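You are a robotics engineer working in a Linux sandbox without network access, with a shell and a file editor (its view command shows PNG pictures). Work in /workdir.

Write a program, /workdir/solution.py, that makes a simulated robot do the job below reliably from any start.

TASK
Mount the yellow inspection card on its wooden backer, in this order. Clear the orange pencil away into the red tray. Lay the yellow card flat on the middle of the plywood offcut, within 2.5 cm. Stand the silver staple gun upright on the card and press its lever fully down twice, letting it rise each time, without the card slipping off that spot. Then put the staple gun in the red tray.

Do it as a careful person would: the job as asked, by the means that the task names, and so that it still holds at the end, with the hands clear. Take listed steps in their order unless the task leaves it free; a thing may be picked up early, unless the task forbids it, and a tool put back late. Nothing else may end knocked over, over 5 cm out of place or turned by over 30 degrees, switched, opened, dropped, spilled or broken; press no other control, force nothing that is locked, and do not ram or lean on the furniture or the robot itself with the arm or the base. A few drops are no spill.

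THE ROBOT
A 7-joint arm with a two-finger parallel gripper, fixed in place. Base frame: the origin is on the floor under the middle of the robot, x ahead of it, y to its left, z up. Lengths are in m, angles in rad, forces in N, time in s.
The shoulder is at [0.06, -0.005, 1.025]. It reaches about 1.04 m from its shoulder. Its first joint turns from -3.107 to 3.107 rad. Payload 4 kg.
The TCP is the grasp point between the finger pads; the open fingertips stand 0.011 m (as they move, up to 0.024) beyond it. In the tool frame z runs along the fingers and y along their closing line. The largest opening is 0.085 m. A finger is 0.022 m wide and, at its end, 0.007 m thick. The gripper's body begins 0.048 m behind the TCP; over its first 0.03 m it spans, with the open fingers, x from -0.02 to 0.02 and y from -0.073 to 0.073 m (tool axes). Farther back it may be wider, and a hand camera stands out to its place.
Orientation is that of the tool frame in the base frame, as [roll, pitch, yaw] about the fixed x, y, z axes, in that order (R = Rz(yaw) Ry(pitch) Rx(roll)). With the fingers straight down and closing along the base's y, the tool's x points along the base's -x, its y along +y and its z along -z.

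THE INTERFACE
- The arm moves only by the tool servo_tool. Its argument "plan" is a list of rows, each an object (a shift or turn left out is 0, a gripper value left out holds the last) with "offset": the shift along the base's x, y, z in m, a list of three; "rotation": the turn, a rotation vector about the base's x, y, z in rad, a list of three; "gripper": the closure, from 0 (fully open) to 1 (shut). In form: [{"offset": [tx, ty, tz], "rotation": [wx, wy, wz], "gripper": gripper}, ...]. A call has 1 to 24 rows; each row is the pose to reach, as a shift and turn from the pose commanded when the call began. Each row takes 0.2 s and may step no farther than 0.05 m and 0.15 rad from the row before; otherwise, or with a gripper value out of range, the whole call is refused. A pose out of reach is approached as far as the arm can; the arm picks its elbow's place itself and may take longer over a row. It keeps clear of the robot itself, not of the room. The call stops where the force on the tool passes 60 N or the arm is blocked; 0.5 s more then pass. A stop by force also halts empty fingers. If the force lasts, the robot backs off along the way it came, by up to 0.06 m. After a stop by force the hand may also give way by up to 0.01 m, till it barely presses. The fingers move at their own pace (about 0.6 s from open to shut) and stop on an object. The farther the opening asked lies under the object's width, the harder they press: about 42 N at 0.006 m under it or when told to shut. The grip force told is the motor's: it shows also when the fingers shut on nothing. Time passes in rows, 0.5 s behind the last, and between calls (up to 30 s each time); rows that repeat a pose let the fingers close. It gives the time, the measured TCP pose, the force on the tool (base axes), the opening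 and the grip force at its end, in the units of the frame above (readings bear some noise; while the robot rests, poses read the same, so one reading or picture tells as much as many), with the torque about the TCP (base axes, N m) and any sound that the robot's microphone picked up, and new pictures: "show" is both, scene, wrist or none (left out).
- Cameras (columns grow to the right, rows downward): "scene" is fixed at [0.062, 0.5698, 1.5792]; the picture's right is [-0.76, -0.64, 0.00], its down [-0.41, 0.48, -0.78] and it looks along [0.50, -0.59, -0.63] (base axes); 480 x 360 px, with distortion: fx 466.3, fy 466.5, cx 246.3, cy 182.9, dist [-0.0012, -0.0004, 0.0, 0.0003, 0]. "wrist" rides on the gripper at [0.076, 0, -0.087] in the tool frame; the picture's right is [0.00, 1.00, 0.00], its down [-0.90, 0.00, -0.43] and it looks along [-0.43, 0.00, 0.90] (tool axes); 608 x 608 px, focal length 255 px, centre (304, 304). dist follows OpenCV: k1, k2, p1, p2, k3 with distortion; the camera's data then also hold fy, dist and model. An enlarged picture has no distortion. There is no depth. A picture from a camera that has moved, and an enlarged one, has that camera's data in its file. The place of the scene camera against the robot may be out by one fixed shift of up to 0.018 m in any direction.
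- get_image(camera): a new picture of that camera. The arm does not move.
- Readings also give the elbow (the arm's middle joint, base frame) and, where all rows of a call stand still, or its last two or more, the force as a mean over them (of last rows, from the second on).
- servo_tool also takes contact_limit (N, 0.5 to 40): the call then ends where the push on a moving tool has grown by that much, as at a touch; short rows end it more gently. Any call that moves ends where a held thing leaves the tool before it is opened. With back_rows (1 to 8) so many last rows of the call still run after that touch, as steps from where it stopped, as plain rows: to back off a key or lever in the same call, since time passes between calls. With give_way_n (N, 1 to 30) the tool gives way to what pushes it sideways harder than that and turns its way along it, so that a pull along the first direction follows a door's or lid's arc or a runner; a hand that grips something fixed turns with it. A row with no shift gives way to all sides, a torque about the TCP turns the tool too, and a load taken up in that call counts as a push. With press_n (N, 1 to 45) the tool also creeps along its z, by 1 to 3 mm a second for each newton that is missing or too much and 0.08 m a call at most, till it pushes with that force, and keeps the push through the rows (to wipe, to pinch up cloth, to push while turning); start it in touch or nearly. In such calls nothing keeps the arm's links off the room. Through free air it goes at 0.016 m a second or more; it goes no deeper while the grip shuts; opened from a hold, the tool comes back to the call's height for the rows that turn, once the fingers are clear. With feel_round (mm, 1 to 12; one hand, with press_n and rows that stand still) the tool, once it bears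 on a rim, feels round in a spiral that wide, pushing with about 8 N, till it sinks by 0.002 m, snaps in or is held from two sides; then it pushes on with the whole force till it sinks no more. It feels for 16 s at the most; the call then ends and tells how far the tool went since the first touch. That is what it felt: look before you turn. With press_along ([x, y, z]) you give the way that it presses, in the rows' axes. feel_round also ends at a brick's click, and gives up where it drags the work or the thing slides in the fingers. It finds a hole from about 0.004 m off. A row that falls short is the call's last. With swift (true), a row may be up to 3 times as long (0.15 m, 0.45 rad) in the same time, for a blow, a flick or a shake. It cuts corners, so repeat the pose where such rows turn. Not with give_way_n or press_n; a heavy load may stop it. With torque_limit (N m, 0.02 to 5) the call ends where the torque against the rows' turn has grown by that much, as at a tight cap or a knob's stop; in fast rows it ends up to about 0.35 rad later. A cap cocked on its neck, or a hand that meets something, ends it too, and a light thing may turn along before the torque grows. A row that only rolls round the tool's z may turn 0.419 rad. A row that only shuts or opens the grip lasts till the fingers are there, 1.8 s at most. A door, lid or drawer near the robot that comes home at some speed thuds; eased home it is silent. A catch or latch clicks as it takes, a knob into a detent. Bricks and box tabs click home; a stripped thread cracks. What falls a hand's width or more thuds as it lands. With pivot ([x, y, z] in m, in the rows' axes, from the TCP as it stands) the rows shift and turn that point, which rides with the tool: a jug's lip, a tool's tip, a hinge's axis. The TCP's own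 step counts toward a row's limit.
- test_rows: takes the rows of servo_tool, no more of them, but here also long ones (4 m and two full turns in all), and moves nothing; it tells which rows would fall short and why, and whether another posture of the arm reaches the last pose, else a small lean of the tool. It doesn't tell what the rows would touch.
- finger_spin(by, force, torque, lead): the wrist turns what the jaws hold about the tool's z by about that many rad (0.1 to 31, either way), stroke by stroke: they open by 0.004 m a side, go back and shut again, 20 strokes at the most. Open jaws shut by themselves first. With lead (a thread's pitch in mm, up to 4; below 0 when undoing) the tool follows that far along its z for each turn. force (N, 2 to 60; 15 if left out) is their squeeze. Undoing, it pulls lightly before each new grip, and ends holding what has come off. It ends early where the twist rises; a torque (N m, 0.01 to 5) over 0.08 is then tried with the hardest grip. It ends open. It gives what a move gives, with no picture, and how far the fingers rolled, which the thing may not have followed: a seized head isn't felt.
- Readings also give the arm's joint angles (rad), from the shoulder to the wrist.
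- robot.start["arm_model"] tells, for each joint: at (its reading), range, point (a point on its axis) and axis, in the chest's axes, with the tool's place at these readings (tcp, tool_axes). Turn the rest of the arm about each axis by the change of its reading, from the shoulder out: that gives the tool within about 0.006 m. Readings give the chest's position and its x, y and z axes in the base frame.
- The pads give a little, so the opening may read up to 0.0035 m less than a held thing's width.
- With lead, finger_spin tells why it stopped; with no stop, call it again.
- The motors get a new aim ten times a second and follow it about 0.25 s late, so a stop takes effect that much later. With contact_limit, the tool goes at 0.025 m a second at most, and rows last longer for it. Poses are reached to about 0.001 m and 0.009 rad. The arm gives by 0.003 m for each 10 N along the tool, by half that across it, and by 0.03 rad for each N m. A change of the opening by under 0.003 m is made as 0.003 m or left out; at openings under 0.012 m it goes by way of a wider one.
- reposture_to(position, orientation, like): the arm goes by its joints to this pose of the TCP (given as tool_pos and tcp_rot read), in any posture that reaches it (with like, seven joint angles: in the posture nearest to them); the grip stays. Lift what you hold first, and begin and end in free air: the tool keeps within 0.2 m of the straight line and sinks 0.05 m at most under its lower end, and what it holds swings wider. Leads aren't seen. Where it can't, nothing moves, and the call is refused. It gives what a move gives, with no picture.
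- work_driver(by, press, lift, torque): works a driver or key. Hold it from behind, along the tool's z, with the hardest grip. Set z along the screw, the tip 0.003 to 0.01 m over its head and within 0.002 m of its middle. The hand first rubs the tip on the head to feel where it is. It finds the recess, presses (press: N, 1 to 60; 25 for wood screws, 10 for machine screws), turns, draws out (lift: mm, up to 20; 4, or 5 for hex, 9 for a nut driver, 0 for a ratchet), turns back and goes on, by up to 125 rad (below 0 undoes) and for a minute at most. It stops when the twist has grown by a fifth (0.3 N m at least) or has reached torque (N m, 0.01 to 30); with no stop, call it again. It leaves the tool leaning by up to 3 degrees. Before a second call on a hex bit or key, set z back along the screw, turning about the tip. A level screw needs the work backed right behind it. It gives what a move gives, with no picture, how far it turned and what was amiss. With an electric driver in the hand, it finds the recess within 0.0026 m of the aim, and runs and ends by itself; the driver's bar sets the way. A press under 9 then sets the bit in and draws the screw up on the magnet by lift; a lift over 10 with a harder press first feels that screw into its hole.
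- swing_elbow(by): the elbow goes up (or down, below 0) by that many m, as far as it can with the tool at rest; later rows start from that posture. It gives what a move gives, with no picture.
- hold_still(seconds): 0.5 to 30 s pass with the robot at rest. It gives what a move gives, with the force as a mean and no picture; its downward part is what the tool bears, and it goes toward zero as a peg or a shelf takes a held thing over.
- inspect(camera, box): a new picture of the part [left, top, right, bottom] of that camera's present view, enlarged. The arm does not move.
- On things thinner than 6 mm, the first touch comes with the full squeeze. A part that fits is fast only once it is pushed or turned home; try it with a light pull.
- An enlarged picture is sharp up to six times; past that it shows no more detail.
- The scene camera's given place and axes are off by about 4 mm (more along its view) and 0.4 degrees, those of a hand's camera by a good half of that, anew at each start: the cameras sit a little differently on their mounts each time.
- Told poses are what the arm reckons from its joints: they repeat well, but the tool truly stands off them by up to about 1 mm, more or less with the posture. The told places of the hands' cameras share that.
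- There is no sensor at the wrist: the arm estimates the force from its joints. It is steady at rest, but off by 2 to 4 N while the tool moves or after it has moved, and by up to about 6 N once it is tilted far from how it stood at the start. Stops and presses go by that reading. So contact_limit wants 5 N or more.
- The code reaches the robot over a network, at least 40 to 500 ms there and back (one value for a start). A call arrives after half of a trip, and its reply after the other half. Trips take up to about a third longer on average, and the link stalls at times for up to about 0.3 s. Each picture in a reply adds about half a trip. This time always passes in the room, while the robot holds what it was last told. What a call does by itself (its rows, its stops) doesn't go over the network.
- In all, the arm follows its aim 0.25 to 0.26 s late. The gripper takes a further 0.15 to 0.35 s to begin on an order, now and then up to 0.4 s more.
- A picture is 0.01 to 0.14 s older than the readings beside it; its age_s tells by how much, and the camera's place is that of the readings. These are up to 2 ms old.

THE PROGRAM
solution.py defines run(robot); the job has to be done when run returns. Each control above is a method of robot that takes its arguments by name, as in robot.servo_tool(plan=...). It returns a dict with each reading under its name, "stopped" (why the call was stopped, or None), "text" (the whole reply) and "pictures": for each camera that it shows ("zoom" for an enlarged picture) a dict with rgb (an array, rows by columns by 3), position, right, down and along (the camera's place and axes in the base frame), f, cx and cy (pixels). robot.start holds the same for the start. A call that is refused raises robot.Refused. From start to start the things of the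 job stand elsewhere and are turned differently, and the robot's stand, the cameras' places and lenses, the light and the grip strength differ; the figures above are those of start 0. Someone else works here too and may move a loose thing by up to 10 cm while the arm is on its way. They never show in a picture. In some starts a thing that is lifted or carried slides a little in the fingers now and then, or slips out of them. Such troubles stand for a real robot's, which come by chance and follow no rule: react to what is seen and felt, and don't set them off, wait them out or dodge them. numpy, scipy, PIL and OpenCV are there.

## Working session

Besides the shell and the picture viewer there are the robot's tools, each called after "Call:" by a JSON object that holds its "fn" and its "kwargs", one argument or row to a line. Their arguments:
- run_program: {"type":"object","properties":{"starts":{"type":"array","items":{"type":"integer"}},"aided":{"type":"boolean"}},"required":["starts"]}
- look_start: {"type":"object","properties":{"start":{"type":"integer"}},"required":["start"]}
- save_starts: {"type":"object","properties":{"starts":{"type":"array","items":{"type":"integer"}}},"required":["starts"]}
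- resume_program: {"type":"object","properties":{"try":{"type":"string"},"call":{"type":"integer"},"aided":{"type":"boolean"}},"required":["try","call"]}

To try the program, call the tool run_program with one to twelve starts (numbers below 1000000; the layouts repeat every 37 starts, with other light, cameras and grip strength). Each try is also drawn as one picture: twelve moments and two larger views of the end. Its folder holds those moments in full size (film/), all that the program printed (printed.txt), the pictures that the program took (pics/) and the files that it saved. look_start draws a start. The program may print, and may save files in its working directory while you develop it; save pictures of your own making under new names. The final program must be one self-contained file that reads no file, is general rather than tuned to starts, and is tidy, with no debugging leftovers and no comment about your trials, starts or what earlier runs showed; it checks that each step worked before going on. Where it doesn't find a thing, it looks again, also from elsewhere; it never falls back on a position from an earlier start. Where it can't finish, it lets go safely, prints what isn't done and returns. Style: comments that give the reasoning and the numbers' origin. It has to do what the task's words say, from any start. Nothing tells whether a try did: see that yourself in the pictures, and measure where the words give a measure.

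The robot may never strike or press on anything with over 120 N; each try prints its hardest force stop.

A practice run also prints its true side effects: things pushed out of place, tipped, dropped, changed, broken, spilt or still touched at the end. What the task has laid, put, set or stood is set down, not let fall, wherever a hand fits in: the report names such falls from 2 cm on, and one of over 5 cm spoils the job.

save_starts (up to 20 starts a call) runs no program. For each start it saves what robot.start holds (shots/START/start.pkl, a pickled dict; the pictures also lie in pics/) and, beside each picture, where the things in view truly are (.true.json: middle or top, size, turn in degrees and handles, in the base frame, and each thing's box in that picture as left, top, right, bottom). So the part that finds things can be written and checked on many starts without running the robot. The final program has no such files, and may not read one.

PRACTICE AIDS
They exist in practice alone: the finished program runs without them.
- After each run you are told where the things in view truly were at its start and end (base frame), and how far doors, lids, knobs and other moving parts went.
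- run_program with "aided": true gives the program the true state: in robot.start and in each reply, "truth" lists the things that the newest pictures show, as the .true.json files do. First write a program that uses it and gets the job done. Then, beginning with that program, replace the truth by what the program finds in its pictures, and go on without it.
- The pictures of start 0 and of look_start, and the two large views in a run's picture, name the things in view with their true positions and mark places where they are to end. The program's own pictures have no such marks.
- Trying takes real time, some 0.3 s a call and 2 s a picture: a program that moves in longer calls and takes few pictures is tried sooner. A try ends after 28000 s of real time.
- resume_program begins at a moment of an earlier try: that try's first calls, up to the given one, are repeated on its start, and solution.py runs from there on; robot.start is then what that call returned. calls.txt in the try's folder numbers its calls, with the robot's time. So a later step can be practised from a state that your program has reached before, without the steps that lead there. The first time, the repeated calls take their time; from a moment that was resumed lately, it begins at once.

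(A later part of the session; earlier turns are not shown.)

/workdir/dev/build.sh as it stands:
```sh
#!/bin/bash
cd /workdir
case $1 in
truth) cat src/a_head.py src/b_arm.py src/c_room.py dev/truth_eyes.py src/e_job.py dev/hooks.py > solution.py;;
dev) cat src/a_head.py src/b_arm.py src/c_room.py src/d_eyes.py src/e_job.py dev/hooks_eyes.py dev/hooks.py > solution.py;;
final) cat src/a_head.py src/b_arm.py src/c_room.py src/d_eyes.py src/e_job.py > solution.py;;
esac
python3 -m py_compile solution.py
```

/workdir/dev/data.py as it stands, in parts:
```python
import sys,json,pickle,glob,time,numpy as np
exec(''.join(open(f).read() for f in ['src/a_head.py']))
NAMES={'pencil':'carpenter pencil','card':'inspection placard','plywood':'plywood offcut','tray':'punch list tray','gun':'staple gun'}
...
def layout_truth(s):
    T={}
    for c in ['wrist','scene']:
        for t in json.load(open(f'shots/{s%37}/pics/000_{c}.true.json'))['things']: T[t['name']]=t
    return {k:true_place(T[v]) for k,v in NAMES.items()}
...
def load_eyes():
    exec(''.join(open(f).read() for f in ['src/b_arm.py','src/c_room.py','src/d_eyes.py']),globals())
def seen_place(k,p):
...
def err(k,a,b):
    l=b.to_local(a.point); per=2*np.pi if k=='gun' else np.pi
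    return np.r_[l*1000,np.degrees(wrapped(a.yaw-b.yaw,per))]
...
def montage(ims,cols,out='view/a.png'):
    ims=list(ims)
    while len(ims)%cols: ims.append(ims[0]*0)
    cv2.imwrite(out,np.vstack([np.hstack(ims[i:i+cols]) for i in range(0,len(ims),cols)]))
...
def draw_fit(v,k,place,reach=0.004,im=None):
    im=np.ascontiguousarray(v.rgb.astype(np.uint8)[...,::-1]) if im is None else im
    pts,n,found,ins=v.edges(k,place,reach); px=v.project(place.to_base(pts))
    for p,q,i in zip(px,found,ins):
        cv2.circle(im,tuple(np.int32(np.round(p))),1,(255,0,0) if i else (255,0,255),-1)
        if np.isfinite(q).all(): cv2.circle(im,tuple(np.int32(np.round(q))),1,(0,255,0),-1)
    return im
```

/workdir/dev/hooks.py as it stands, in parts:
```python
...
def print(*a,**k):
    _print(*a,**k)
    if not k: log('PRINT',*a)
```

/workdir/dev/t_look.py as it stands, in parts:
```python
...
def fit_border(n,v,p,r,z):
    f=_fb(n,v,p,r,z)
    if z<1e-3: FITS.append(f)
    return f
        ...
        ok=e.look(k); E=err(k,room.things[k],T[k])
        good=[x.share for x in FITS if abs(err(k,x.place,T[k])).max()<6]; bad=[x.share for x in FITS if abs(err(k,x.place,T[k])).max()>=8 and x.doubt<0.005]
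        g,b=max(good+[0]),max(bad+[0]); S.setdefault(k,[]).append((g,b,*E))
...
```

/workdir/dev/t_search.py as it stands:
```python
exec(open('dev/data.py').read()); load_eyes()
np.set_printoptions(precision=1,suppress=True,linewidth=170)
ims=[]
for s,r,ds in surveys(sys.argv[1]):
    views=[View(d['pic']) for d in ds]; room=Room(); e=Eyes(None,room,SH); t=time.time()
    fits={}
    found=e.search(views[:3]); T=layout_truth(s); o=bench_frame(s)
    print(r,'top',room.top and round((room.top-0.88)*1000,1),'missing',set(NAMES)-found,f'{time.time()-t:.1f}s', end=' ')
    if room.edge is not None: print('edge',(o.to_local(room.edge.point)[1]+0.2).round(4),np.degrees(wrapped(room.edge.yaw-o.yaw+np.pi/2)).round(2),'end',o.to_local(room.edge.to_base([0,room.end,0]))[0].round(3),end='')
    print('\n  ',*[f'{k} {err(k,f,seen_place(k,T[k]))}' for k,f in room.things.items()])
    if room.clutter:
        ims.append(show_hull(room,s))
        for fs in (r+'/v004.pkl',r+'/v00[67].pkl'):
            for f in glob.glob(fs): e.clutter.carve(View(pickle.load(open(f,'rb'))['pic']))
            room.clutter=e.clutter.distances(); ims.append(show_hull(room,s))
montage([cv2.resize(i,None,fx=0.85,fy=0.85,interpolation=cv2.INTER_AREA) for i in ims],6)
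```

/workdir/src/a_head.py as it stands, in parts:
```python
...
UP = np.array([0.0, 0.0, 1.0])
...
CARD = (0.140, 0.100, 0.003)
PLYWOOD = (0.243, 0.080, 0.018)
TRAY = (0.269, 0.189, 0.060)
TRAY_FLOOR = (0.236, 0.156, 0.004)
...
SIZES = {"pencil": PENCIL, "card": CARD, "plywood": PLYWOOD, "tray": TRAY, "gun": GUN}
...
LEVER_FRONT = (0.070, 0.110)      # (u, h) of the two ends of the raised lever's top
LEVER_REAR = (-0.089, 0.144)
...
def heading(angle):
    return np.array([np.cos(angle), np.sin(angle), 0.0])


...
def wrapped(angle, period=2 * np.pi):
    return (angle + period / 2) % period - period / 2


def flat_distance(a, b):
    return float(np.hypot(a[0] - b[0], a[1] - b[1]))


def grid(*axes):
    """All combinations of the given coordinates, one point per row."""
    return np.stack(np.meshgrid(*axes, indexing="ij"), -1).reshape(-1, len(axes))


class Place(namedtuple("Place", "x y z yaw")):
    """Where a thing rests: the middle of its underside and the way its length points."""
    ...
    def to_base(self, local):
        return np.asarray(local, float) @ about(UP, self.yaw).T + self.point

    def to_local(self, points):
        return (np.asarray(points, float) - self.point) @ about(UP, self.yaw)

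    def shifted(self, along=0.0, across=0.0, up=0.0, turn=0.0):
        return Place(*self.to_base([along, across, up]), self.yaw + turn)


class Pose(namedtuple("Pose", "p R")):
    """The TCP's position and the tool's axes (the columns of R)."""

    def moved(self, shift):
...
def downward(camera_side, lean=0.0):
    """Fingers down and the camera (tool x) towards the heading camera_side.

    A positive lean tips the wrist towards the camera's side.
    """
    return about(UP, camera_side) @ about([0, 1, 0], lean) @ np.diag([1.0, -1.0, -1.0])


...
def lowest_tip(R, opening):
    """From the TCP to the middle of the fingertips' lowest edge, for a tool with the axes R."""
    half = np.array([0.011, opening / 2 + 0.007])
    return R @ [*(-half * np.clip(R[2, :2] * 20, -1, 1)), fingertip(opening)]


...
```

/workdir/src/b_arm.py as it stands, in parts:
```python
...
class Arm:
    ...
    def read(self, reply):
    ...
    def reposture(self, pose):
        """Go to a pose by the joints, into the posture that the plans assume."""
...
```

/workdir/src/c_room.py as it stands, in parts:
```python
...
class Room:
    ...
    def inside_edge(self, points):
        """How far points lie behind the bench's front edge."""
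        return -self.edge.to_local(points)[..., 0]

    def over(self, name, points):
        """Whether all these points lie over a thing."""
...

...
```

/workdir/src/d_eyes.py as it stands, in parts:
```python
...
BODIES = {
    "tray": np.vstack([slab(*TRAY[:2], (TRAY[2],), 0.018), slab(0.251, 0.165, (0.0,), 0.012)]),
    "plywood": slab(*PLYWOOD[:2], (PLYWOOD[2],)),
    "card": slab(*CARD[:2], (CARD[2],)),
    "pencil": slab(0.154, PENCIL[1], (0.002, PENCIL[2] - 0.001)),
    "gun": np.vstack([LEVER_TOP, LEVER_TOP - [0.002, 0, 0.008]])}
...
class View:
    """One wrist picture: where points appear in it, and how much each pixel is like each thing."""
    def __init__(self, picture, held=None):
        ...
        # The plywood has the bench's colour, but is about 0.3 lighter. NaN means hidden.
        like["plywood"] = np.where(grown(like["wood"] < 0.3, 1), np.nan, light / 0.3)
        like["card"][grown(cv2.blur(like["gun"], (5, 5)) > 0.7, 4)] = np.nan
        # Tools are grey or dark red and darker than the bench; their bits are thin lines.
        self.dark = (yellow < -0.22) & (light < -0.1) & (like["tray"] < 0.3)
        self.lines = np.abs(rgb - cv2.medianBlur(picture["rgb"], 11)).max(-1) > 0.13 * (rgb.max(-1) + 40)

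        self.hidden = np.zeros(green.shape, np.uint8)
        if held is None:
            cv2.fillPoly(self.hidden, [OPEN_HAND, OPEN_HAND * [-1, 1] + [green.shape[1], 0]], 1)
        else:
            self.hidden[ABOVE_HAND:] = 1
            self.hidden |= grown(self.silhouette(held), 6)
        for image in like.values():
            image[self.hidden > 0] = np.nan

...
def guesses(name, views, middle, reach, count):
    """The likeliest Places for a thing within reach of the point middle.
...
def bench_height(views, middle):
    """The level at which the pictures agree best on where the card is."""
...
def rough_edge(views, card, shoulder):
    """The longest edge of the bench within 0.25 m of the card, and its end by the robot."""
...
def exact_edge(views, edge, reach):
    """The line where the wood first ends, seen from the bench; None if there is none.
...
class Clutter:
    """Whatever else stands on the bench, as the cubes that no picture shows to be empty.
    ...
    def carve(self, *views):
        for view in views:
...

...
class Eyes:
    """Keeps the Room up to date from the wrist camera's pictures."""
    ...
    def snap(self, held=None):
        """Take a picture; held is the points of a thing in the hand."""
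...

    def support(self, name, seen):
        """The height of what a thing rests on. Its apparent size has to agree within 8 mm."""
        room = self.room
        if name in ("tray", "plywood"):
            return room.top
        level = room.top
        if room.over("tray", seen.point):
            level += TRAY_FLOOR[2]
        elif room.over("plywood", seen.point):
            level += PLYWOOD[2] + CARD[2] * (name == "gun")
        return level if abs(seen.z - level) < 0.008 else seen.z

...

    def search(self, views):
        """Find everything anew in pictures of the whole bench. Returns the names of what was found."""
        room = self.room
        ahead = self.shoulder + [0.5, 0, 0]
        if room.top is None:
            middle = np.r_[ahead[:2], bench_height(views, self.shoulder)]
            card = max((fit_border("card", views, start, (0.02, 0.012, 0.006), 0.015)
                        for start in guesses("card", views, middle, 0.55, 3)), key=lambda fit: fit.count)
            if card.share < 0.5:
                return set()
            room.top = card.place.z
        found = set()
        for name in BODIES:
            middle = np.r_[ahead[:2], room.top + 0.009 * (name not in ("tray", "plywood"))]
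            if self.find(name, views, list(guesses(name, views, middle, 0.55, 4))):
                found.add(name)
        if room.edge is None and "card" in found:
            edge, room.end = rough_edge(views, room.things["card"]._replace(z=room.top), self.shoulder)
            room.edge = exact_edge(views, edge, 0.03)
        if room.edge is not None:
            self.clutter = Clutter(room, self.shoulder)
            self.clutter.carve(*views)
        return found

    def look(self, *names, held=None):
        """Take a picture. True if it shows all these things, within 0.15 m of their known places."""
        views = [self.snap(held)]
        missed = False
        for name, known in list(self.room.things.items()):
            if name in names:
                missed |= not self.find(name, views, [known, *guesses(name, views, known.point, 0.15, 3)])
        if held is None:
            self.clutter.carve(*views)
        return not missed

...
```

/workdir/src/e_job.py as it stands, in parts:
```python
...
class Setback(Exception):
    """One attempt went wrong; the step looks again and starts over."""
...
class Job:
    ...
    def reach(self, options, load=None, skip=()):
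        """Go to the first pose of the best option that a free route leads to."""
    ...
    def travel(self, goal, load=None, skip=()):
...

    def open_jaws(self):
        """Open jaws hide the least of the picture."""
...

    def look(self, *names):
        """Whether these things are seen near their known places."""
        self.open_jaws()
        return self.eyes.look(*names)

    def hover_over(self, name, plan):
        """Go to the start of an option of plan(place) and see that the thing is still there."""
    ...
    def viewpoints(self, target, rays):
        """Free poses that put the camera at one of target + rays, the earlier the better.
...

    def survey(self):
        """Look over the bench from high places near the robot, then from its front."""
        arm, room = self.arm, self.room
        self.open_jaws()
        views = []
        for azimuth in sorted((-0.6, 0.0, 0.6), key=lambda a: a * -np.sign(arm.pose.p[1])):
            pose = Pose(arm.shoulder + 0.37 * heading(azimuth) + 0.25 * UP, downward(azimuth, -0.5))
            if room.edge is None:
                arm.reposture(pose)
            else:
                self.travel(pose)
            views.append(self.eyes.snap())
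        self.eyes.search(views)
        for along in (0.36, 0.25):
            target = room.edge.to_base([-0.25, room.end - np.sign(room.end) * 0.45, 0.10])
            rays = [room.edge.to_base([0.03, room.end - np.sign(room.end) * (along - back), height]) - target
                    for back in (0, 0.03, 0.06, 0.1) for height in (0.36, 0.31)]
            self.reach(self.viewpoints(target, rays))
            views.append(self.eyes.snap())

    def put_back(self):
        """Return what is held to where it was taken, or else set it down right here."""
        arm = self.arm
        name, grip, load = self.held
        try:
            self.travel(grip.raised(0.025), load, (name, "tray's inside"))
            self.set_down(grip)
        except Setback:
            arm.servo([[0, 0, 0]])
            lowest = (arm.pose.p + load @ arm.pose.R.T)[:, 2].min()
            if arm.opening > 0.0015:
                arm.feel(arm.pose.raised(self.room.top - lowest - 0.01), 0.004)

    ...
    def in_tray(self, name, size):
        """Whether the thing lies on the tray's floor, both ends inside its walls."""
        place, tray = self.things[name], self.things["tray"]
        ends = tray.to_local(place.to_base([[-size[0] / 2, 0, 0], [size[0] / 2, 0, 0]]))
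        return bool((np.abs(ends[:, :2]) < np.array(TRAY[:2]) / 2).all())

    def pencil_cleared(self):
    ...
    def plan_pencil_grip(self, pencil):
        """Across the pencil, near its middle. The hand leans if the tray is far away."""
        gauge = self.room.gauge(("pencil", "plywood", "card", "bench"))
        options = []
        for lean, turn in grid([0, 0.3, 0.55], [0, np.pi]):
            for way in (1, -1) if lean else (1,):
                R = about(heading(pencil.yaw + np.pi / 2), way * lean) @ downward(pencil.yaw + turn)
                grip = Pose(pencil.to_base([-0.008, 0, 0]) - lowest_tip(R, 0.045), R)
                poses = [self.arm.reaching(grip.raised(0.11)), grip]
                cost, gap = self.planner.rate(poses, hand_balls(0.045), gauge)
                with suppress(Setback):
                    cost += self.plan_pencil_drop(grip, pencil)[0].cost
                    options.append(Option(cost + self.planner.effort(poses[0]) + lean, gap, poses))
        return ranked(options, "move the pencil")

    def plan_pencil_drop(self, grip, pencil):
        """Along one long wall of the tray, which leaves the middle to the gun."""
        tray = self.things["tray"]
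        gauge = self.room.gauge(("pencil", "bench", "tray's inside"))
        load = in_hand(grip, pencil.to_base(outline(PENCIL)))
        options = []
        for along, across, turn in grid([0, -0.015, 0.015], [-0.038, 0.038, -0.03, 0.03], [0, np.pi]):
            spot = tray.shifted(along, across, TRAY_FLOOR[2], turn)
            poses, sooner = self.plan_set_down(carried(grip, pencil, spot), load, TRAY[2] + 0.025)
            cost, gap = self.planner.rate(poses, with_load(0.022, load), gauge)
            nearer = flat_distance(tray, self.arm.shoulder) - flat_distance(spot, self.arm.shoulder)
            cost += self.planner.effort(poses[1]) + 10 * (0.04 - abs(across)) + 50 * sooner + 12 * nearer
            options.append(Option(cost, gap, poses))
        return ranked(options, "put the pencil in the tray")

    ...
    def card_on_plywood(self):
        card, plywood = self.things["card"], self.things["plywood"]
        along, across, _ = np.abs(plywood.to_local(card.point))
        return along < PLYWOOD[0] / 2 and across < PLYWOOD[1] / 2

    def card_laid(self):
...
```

View /workdir/view/a.png

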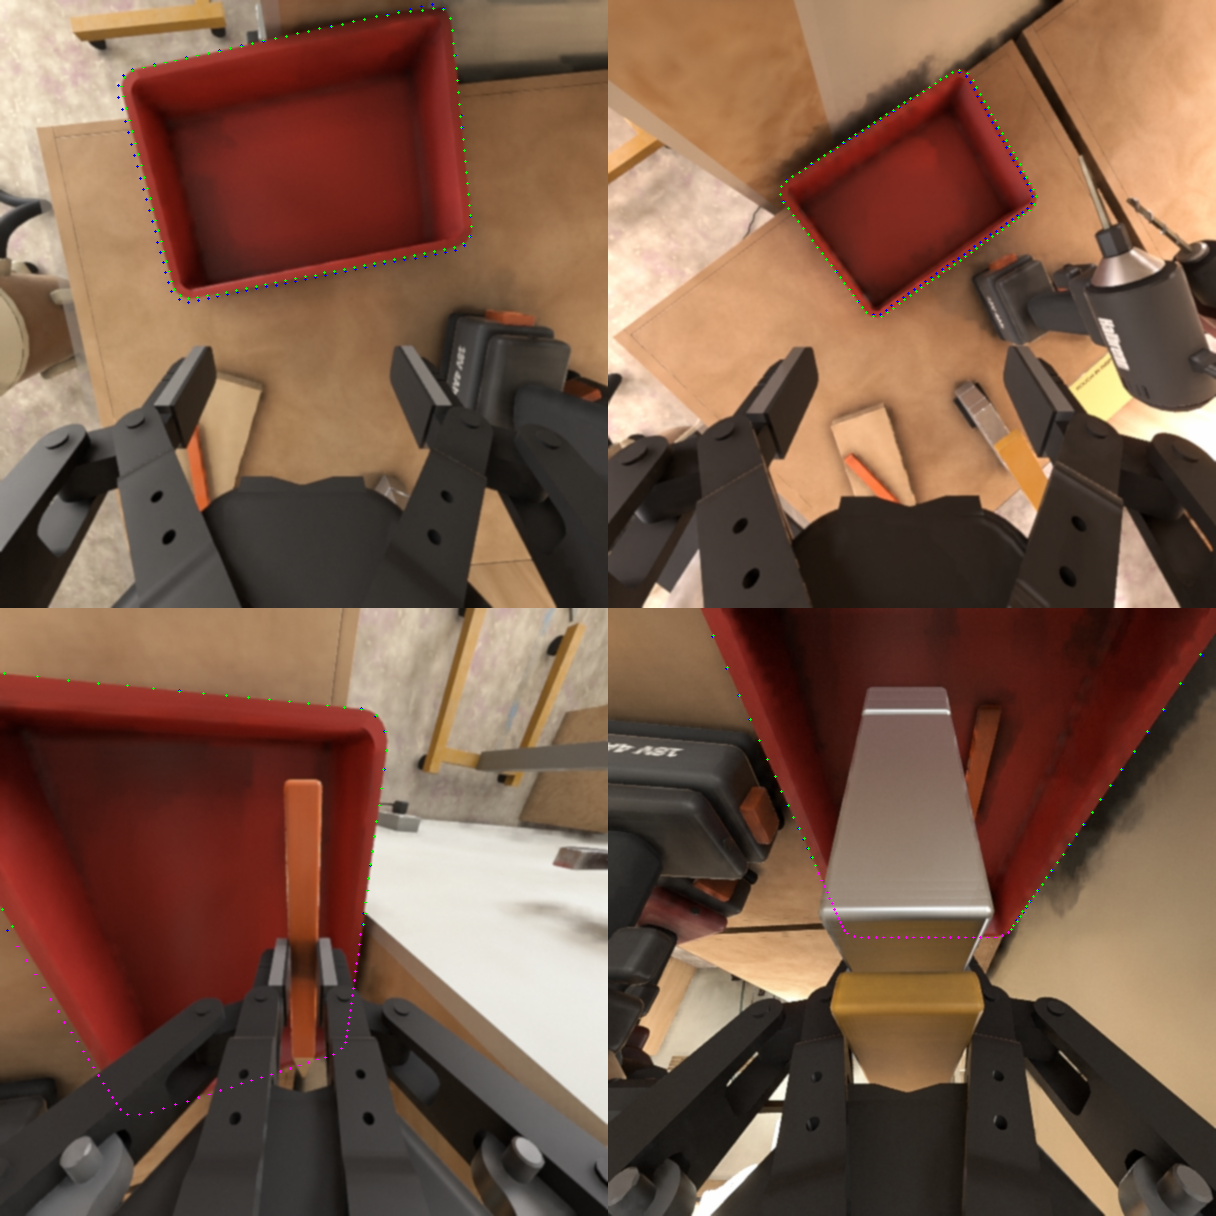

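```bash
cd /workdir && python3 - <<'E'
s=open('src/d_eyes.py').read()
old=s[s.index("    def support(self"):s.index("    def search(self")]
s=s.replace(old,'''    def level_under(self, name, point):
        """The height of what a thing at this point would rest on."""
        room = self.room
        if name not in ("tray", "plywood"):
            if room.over("tray", point):
                return room.top + TRAY_FLOOR[2]
            if room.over("plywood", point):
                return room.top + PLYWOOD[2] + CARD[2] * (name == "gun")
        return room.top

    def find(self, name, views, starts):
        """Fit the thing from each start and note its place, if the best fit is a sure one."""
        known = self.room.things.get(name)
        if name == "gun":
            starts = starts + [start.shifted(LEVER_FRONT[0] + LEVER_REAR[0], turn=np.pi) for start in starts]
        rated = []
        for start in starts:
            place = fit_border(name, views, start, (0.025, 0.012, 0.006), 0.015).place
            # The apparent size gives the height to 5 mm; anything higher lies on something.
            level = self.level_under(name, place.point)
            resting = place.z < level + 0.008
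            z = level if resting else place.z
            fit = fit_border(name, views, place._replace(z=z), (0.008, 0.004), 0.0015)
            place, score = fit.place._replace(z=z), fit.count * fit.share * (1 if resting else 0.7)
            if known is not None:
                if name != "gun":    # the others look the same either way round
                    place = place._replace(yaw=known.yaw + wrapped(place.yaw - known.yaw, np.pi))
                score *= 1.3 if place.matches(known) else 1
            rated.append((score, fit._replace(place=place)))
        fit = max(rated)[1]
        if fit.share < 0.6 or fit.doubt > 0.005:
            return False
        self.room.things[name] = fit.place
        return True

''')
open('src/d_eyes.py','w').write(s)
s=open('src/a_head.py').read()
s=s.replace('''        return Place(*self.to_base([along, across, up]), self.yaw + turn)
''','''        return Place(*self.to_base([along, across, up]), self.yaw + turn)

    def matches(self, other):
        """Whether two sightings agree as well as they do for a thing that stayed put."""
        return flat_distance(self, other) < 0.012 and abs(wrapped(self.yaw - other.yaw)) < 0.15
''')
open('src/a_head.py','w').write(s)
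E
sed -i 's/if z<1e-3/if z<1e-2/' dev/t_look.py; sed -i 's/abs(err(k,x.place,T\[k\])).max()/abs(err(k,x.place,T[k]))[[0,1,3]].max()/g' dev/t_look.py; python3 dev/t_look.py 'runs/0[01]*' 2>&1 | tail -60;  python3 dev/t_search.py 'runs/011*'
```

```text
007_13/v007.pkl  0 tray True [ 2.2  1.6  0.  -0.1] 0.89 0.84
007_13/v025.pkl  0 card True [ 0.  -1.4  0.  -0.2] 0.68 0.00
007_13/v025.pkl  1 card True [ 0.  -1.4  0.  -0.2] 0.68 0.00
009_1/v007.pkl  0 tray True [-1.5  2.2  0.  -0.4] 0.84 0.86
009_1/v007.pkl  1 tray True [38.7 42.1  0.  89.6] 0.84 0.86
009_36/v024.pkl  0 card False [0. 0. 0. 0.] 0.70 0.00
009_36/v024.pkl  1 card False [-66.8 -23.2   0.  -15.4] 0.70 0.00
009_36/v032.pkl  0 tray False [0. 0. 0. 0.] 0.88 0.49
009_36/v032.pkl  1 tray False [ 68.3 -72.4   0.   -0.7] 0.88 0.51
009_9/v007.pkl  0 tray True [-2.8  0.6  0.  -0.1] 0.90 0.83
009_9/v023.pkl  0 gun True [ 5.3 -0.5  0.  -0.1] 0.92 0.47
009_9/v023.pkl  1 gun True [ 5.3 -0.5  0.  -0.1] 0.92 0.48
009_9/v024.pkl  0 card False [0. 0. 0. 0.] 0.00 0.00
009_9/v024.pkl  1 card False [ 10.9 -28.1   0.  -10.1] 0.00 0.00
010_21/v010.pkl pencil 0 tray True [ 1.7 -0.8  0.   0.2] 0.87 0.87
010_21/v010.pkl pencil 1 tray True [ 1.7 -0.8  0.   0.2] 0.87 0.87
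010_21/v021.pkl gun 0 card False [0. 0. 0. 0.] 0.00 0.00
010_21/v021.pkl gun 1 card False [ 80.6 -46.5   0.  -14.7] 0.00 0.00
010_28/v010.pkl pencil 0 tray True [-1.9  0.8  0.   0.2] 0.89 0.85
010_28/v010.pkl pencil 1 tray True [-1.9  0.8  0.   0.2] 0.89 0.85
010_5/v010.pkl pencil 1 tray False [ 73.2 -37.1   0.  -11. ] 0.00 0.47
011_66/v007.pkl  0 gun True [-4.1  2.2  0.   0.2] 0.73 0.74
011_66/v007.pkl  1 gun True [-4.1  2.2  0.   0.2] 0.73 0.74
pencil 56 good [76.7 79.3 93.3] bad [ 0.  73.6 79.7] err [4.2 3.5 0.  0.5]
tray 72 good [ 0.  76.7 91.3] bad [46.3 85.5 86.8] err [3.7 3.2 0.  0.4]
card 132 good [ 0.  69.6 93.8] bad [ 0.  41.8 52.4] err [3.8 2.5 0.  0.7]
plywood 38 good [77.4 83.5 89. ] bad [35.6 57.4 58.4] err [4.4 2.4 0.  0.7]
gun 142 good [73.4 84.7 91.6] bad [58.1 69.4 76.1] err [3.7 3.  0.  0.6]
runs/011_start21 top 2.9 missing {'tray'} 5.1s edge 0.0003 -0.06 end 0.309
   plywood [-2.1  2.8  2.9 -0.5] card [2.9 0.2 2.9 0.1] pencil [-0.9  3.3  2.9  0. ] gun [-0.6  2.4  2.9  0. ]
runs/011_start28 top 0.1 missing set() 5.1s edge -0.0005 -0.07 end 0.296
   tray [0.  0.1 0.1 0.2] plywood [ 0.8 -0.9  0.1 -0.5] card [-2.  -0.5  0.1  0.2] pencil [ 0.8 -1.3  0.1 -0.1] gun [ 0.7 -0.4  0.1  0. ]
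runs/011_start36 top 0.3 missing set() 5.1s edge 0.0035 0.21 end 0.307
   tray [ 1.1 -4.6  0.3 -0.1] plywood [-3.9  0.5  0.3 -0. ] card [1.6 2.5 0.3 0.1] pencil [-2.8  2.1  0.3  0.5] gun [-4.5  0.6  0.3  0.6]
runs/011_start38 top -0.4 missing set() 5.0s edge 0.0016 0.28 end 0.313
   tray [-2.4 -0.9 -0.4 -0.3] plywood [-2.4  1.7 -0.4 -0.4] card [ 3.4  1.6 -0.4 -0. ] pencil [-1.6  2.4 -0.4  0.3] gun [ 2.1 -2.1 -0.4 -0.3]
runs/011_start51 top 1.6 missing set() 5.0s edge -0.0038 -0.21 end 0.3
   tray [-0.4  2.3  1.6  0.2] plywood [ 1.7  1.6  1.6 -0.5] card [ 1.3 -3.8  1.6 -0.2] pencil [2.4 1.4 1.6 0.2] gun [-1.6 -1.9  1.6  0.3]
runs/011_start66 top 5.3 missing set() 5.2s edge 0.0024 0.34 end 0.291
   tray [-2.1  1.8  5.3  0.4] plywood [-1.3  0.3  5.3 -0.1] card [1.9 2.4 5.3 0.1] pencil [-0.9  0.7  5.3  0.5] gun [-1.2  0.5  5.3  0.4]
runs/011_start67 top 3.7 missing set() 5.2s edge 0.002 0.0 end 0.299
   tray [-4.3 -0.1  3.7  0.2] plywood [-0.3 -2.5  3.7 -0.3] card [-3.7  1.   3.7 -0.2] pencil [-1.  -2.2  3.7  0.2] gun [ 3.   0.5  3.7 -0.2]
runs/011_start9 top -0.1 missing set() 5.1s edge -0.0001 -0.56 end 0.284
   tray [-4.5 -0.6 -0.1  0.1] plywood [-0.3 -2.6 -0.1 -0.1] card [-4.2  2.8 -0.1  0.1] pencil [-0.5 -2.7 -0.1  0.4] gun [-2.4 -2.7 -0.1  0.2]
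```

```bash
cd /workdir && cat > /tmp/a.py <<'E'
exec(open('dev/data.py').read()); load_eyes()
np.set_printoptions(precision=1,suppress=True,linewidth=170)
ims=[]
for fs,k in ((['runs/011_start66/v007.pkl'],'gun'),(['runs/011_start21/v00%d.pkl'%i for i in (1,2,3)],'tray')):
    ds=[pickle.load(open(f,'rb')) for f in fs]; vs=[View(d['pic']) for d in ds]; T=layout_truth(int(fs[0].split('start')[1].split('/')[0]))[k]
    for zd in (0.015,0.0015):
        ft=fit_border(k,vs,T,(0.02,0.012,0.006,0.004),zd); print(ft[1:],err(k,ft.place,T))
    for v in vs: ims.append(draw_fit(v,k,ft.place,0.008))
montage(ims,2)
E
python3 /tmp/a.py
```

```text
(np.float64(0.919964841076836), np.float64(115.20717882863171), np.float64(0.000874622270002182)) [-2.1  2.1  6.6  0.2]
(np.float64(0.7333964242846852), np.float64(91.84321968864016), np.float64(0.0012002011708371761)) [-4.2  2.2  0.8  0.2]
(np.float64(0.6251677938995088), np.float64(187.49547229782536), np.float64(0.0015035004048721814)) [ 2.8  1.1 -0.6  0.2]
(np.float64(0.6243476925889149), np.float64(187.24951387824208), np.float64(0.001344488059581949)) [ 2.8  0.8 -0.3  0.2]
```

View /workdir/view/a.png

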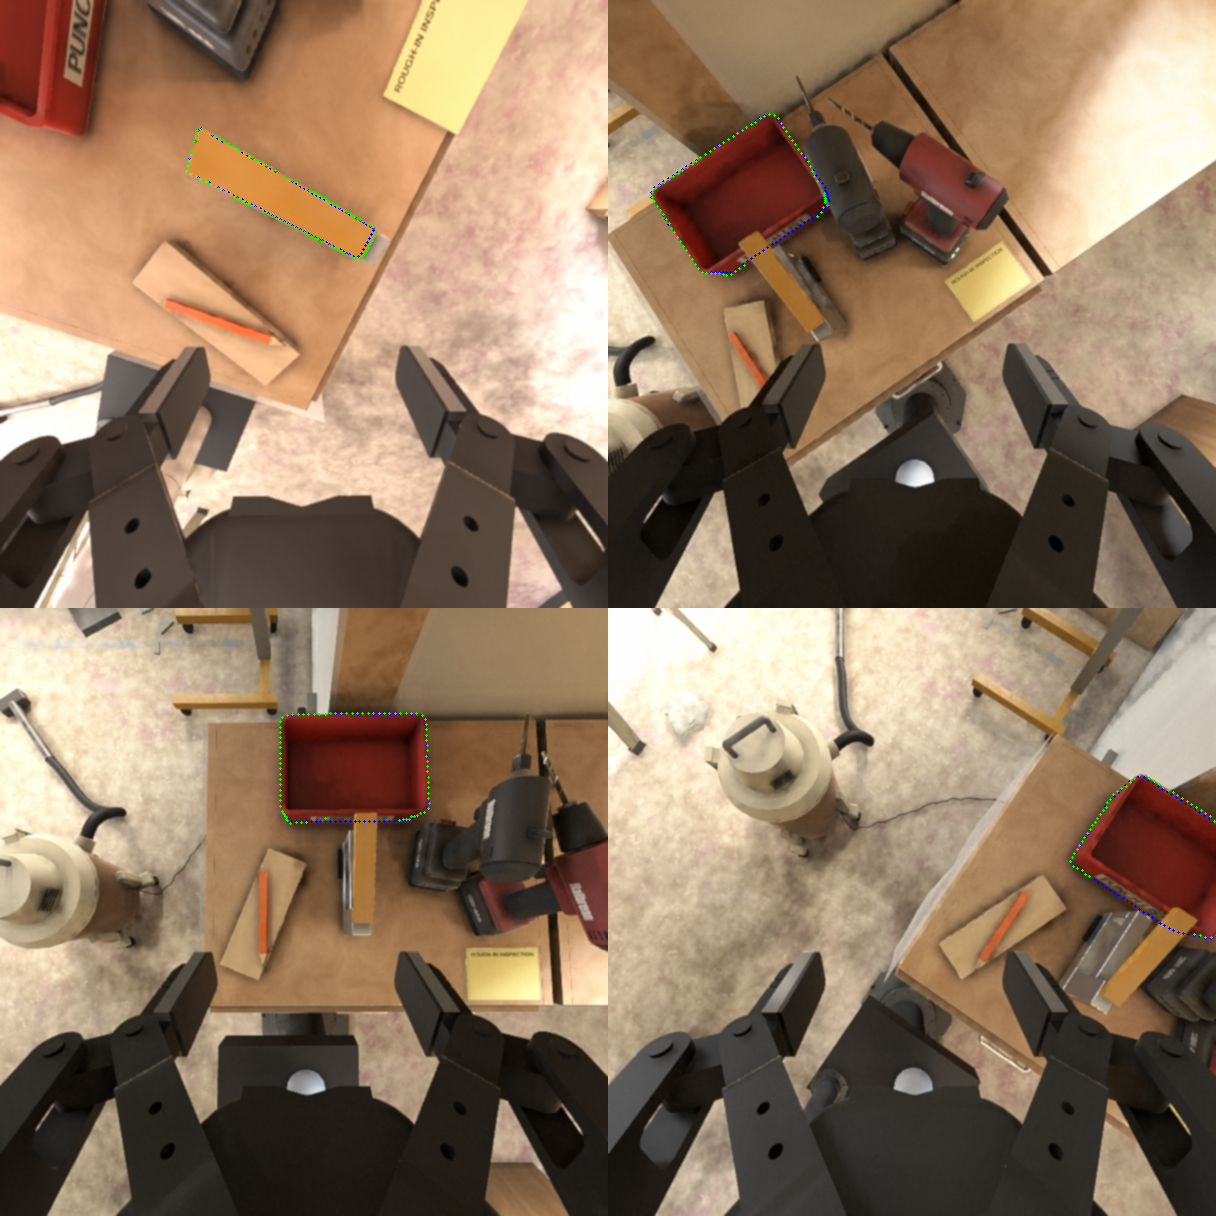

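```bash
cd /workdir && python3 - <<'E'
s=open('src/d_eyes.py').read()
s=s.replace('''            # The apparent size gives the height to 5 mm; anything higher lies on something.
''','''            # The apparent size gives the height to 7 mm; what is well above that lies on something.
''').replace('place.z < level + 0.008','place.z < level + 0.011').replace('(0.008, 0.004), 0.0015)','(0.008, 0.004), 0.004)')
s=s.replace("if fit.share < 0.6 or fit.doubt > 0.005:","if fit.share < (0.6 if len(views) == 1 else 0.5) or fit.doubt > 0.005:")
open('src/d_eyes.py','w').write(s)

s=open('src/e_job.py').read()
s=s.replace('''        self.open_jaws()
        return self.eyes.look(*names)
''','''        self.open_jaws()
        pose = self.arm.pose
        return self.eyes.look(*names, held=pose.p + self.held[2] @ pose.R.T if self.held else None)
''')
s=s.replace('''            elif flat_distance(before, self.things[name]) < 0.012 \\
                    and abs(wrapped(before.yaw - self.things[name].yaw)) < 0.15:
''','''            elif before.matches(self.things[name]):
''')
old=s[s.index("    def survey(self):"):s.index("    def put_back(self):")]
s=s.replace(old,'''    def survey(self):
        """Search the whole bench for all the things and for whatever else stands on it.

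        The first pictures are taken as high and as near the robot as the hand starts,
        which is safe before anything is known.
        """
        arm, room = self.arm, self.room
        self.open_jaws()
        for azimuths, lean in (((-0.6, 0.0, 0.6), -0.5), ((-0.9, -0.3, 0.3, 0.9), -0.65)):
            views = []
            for azimuth in sorted(azimuths, reverse=bool(arm.pose.p[1] > 0)):
                pose = Pose(arm.shoulder + 0.37 * heading(azimuth) + 0.25 * UP, downward(azimuth, lean))
                if room.edge is None:
                    arm.reposture(pose)
                else:
                    self.travel(pose)
                views.append(self.eyes.snap())
            missing = self.eyes.search(views)
            if not missing:
                break
        if room.edge is None or len(self.things) < len(SIZES):
            raise Setback(f"the {' and the '.join(missing)} cannot be found")
        # A picture from the bench's front shows how far the tall things reach.
        inward = -np.sign(room.end)
        target = room.edge.to_base([-0.25, room.end + 0.45 * inward, 0.10])
        rays = [room.edge.to_base([0.03, room.end + along * inward, height]) - target
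                for along in (0.36, 0.33, 0.30, 0.26) for height in (0.36, 0.31)]
        self.reach(self.viewpoints(target, rays))
        self.look()

''')
s=s.replace("grip = Pose(pencil.to_base([-0.008, 0, 0]) - lowest_tip(R, 0.045), R)","grip = Pose(pencil.point - lowest_tip(R, 0.045), R)")
s=s.replace("grid([0, -0.015, 0.015], [-0.038, 0.038, -0.03, 0.03], [0, np.pi])","grid([0, -0.008, 0.008], [-0.038, 0.038, -0.03, 0.03], [0, np.pi])")
s=s.replace('''        place, tray = self.things[name], self.things["tray"]
        ends = tray.to_local(place.to_base([[-size[0] / 2, 0, 0], [size[0] / 2, 0, 0]]))
        return bool((np.abs(ends[:, :2]) < np.array(TRAY[:2]) / 2).all())
''','''        place = self.things[name]
        ends = place.to_base([[-size[0] / 2, 0, 0], [size[0] / 2, 0, 0]])
        return self.room.over("tray", ends) and place.z < self.room.top + 0.01
''')
s=s.replace('''        card, plywood = self.things["card"], self.things["plywood"]
        along, across, _ = np.abs(plywood.to_local(card.point))
        return along < PLYWOOD[0] / 2 and across < PLYWOOD[1] / 2
''','''        return self.room.over("plywood", self.things["card"].point)
''')
open('src/e_job.py','w').write(s)

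s=open('src/d_eyes.py').read()
old=s[s.index("    def search(self"):s.index("    def look(self")]
s=s.replace(old,'''    def search(self, views):
        """Find everything anew in pictures of the whole bench. Returns what was not found."""
        room = self.room
        ahead = self.shoulder[:2] + [0.5, 0]
        if room.edge is None:
            middle = np.r_[ahead, bench_height(views, self.shoulder)]
            card = max((fit_border("card", views, start, (0.02, 0.012, 0.006), 0.015)
                        for start in guesses("card", views, middle, 0.55, 3)), key=lambda fit: fit.count)
            if card.share < 0.5:
                return ["card"]
            room.top = card.place.z
            edge, room.end = rough_edge(views, card.place, self.shoulder)
            room.edge = exact_edge(views, edge, 0.03)
            if room.edge is None:
                return ["bench's edge"]
        missing = []
        for name in BODIES:
            # Halfway up the plywood will do for things on it as for things beside it.
            middle = np.r_[ahead, room.top + PLYWOOD[2] / 2 * (name not in ("tray", "plywood"))]
            if not self.find(name, views, list(guesses(name, views, middle, 0.55, 4))):
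                missing.append(name)
        self.clutter = Clutter(room, self.shoulder)
        self.clutter.carve(*views)
        return missing

''')
old=s[s.index("        missed = False\n"):s.index("        if held is None:\n            self.clutter.carve")]
s=s.replace(old,'''        found = []
        for name in names:
            known = self.room.things[name]
            found.append(self.find(name, views, [known, *guesses(name, views, known.point, 0.15, 3)]))
''').replace("return not missed","return all(found)")
open('src/d_eyes.py','w').write(s)
E
cat > dev/hooks_eyes.py <<'E'


# ---- dev hooks (eyes)
import pickle, time, sys
NAMES={'pencil':'carpenter pencil','card':'inspection placard','plywood':'plywood offcut','tray':'punch list tray','gun':'staple gun'}
def log(*a):
    with open('log.txt','a') as f: print(*[np.round(x,4) if isinstance(x,(float,np.ndarray)) else x for x in a],file=f)
def true_place(t):
    c=t.get('centre',t.get('top')); z=t['foot_top_z'][0] if 'foot_top_z' in t else c[2]-0.004
    return Place(c[0],c[1],z,np.radians(t['yaw']))
TRUTH={}; NOW=[]; SNAPS=[0]
def _snap(self,held=None):
    r=self.robot.get_image(camera='wrist'); SNAPS[0]+=1; NOW.clear()
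    for t in r.get('truth') or ():
        for k,v in NAMES.items():
            if t['name']==v: TRUTH[k]=t; NOW.append(k)
    f=sys._getframe(1); chain=[]; tag=f.f_locals.get('names',())
    while f and f.f_code.co_name!='run': chain.append(f.f_code.co_name); f=f.f_back
    room=self.room
    pickle.dump(dict(pic=r['pictures']['wrist'],truth=dict(TRUTH),now=list(NOW),chain=chain,tag=tag,opening=JOB.arm.opening,pose=tuple(JOB.arm.pose),held=JOB.held and JOB.held[0],held_points=held,all=r.get('truth'),
                     things={k:tuple(p) for k,p in room.things.items()},top=room.top,edge=room.edge and tuple(room.edge),end=room.end),open(f'v{SNAPS[0]:03d}.pkl','wb'))
    log('snap',SNAPS[0],'t',JOB.arm.clock,'/'.join([c for c in chain[::-1] if c not in('look','repeat','<lambda>')][-3:]),tag,'w',JOB.arm.opening)
    self.view=View(r['pictures']['wrist'],held)
    return self.view
Eyes.snap=_snap
_fb=fit_border; FITS=[]
def fit_border(n,v,p,r,z):
    f=_fb(n,v,p,r,z)
    if z<1e-2: FITS.append(f)
    return f
_find=Eyes.find
def _f(self,name,views,starts):
    old=self.room.things.get(name); FITS.clear(); ok=_find(self,name,views,starts); p=self.room.things.get(name)
    f=min(FITS,key=lambda f:flat_distance(f.place,p)+abs(wrapped(f.place.yaw-p.yaw,2*np.pi if name=='gun' else np.pi))) if ok else max(FITS,key=lambda f:f.count*f.share)
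    msg=f'   {name} {"ok" if ok else "MISS"} {np.round(f.place[:3],4)} {np.degrees(f.place.yaw):.0f} share {f.share:.2f} n {f.count:.0f} doubt {f.doubt*1000:.1f}'
    if ok and old is not None: msg+=f' moved {flat_distance(old,p)*1000:.0f}'+(' !!' if not old.matches(p) else '')
    if name in NOW and p is not None:
        T=true_place(TRUTH[name]); T=T.shifted(-0.0122) if name=='pencil' else T
        msg+=f' err {np.round(T.to_local(p.point)*1000,1)} {np.degrees(wrapped(p.yaw-T.yaw,2*np.pi if name=="gun" else np.pi)):.1f} tilt {TRUTH[name].get("tilt")}'
    log(msg); return ok
Eyes.find=_f
_felt=Eyes.felt
def _fe(self,name,z): _felt(self,name,z); log('felt',name,'top',float(self.room.top))
Eyes.felt=_fe
_me=Eyes.measure_edge
def _m(self):
    e=self.room.edge; _me(self); c=self.room.things['card'].point
    log('edge','none' if e is self.room.edge else '',float(-e.to_local(c)[0]),'->',float(self.room.inside_edge(c)))
Eyes.measure_edge=_m
E
sed -i 's/found=e.search(views\[:3\])/found=set(NAMES)-set(e.search(views[:3]))/' dev/t_search.py
dev/build.sh dev && python3 dev/t_search.py 'runs/011*' | grep top
```

```text
runs/011_start21 top 2.9 missing set() 5.4s edge 0.0003 -0.06 end 0.309
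runs/011_start28 top 0.1 missing set() 5.3s edge -0.0005 -0.07 end 0.296
runs/011_start36 top 0.3 missing set() 5.1s edge 0.0035 0.21 end 0.307
runs/011_start38 top -0.4 missing set() 5.0s edge 0.0016 0.28 end 0.313
runs/011_start51 top 1.6 missing set() 5.1s edge -0.0037 -0.21 end 0.3
runs/011_start66 top 5.3 missing set() 5.1s edge 0.0024 0.34 end 0.291
runs/011_start67 top 3.7 missing set() 5.1s edge 0.002 0.0 end 0.299
runs/011_start9 top -0.1 missing set() 5.3s edge -0.0001 -0.56 end 0.284
```

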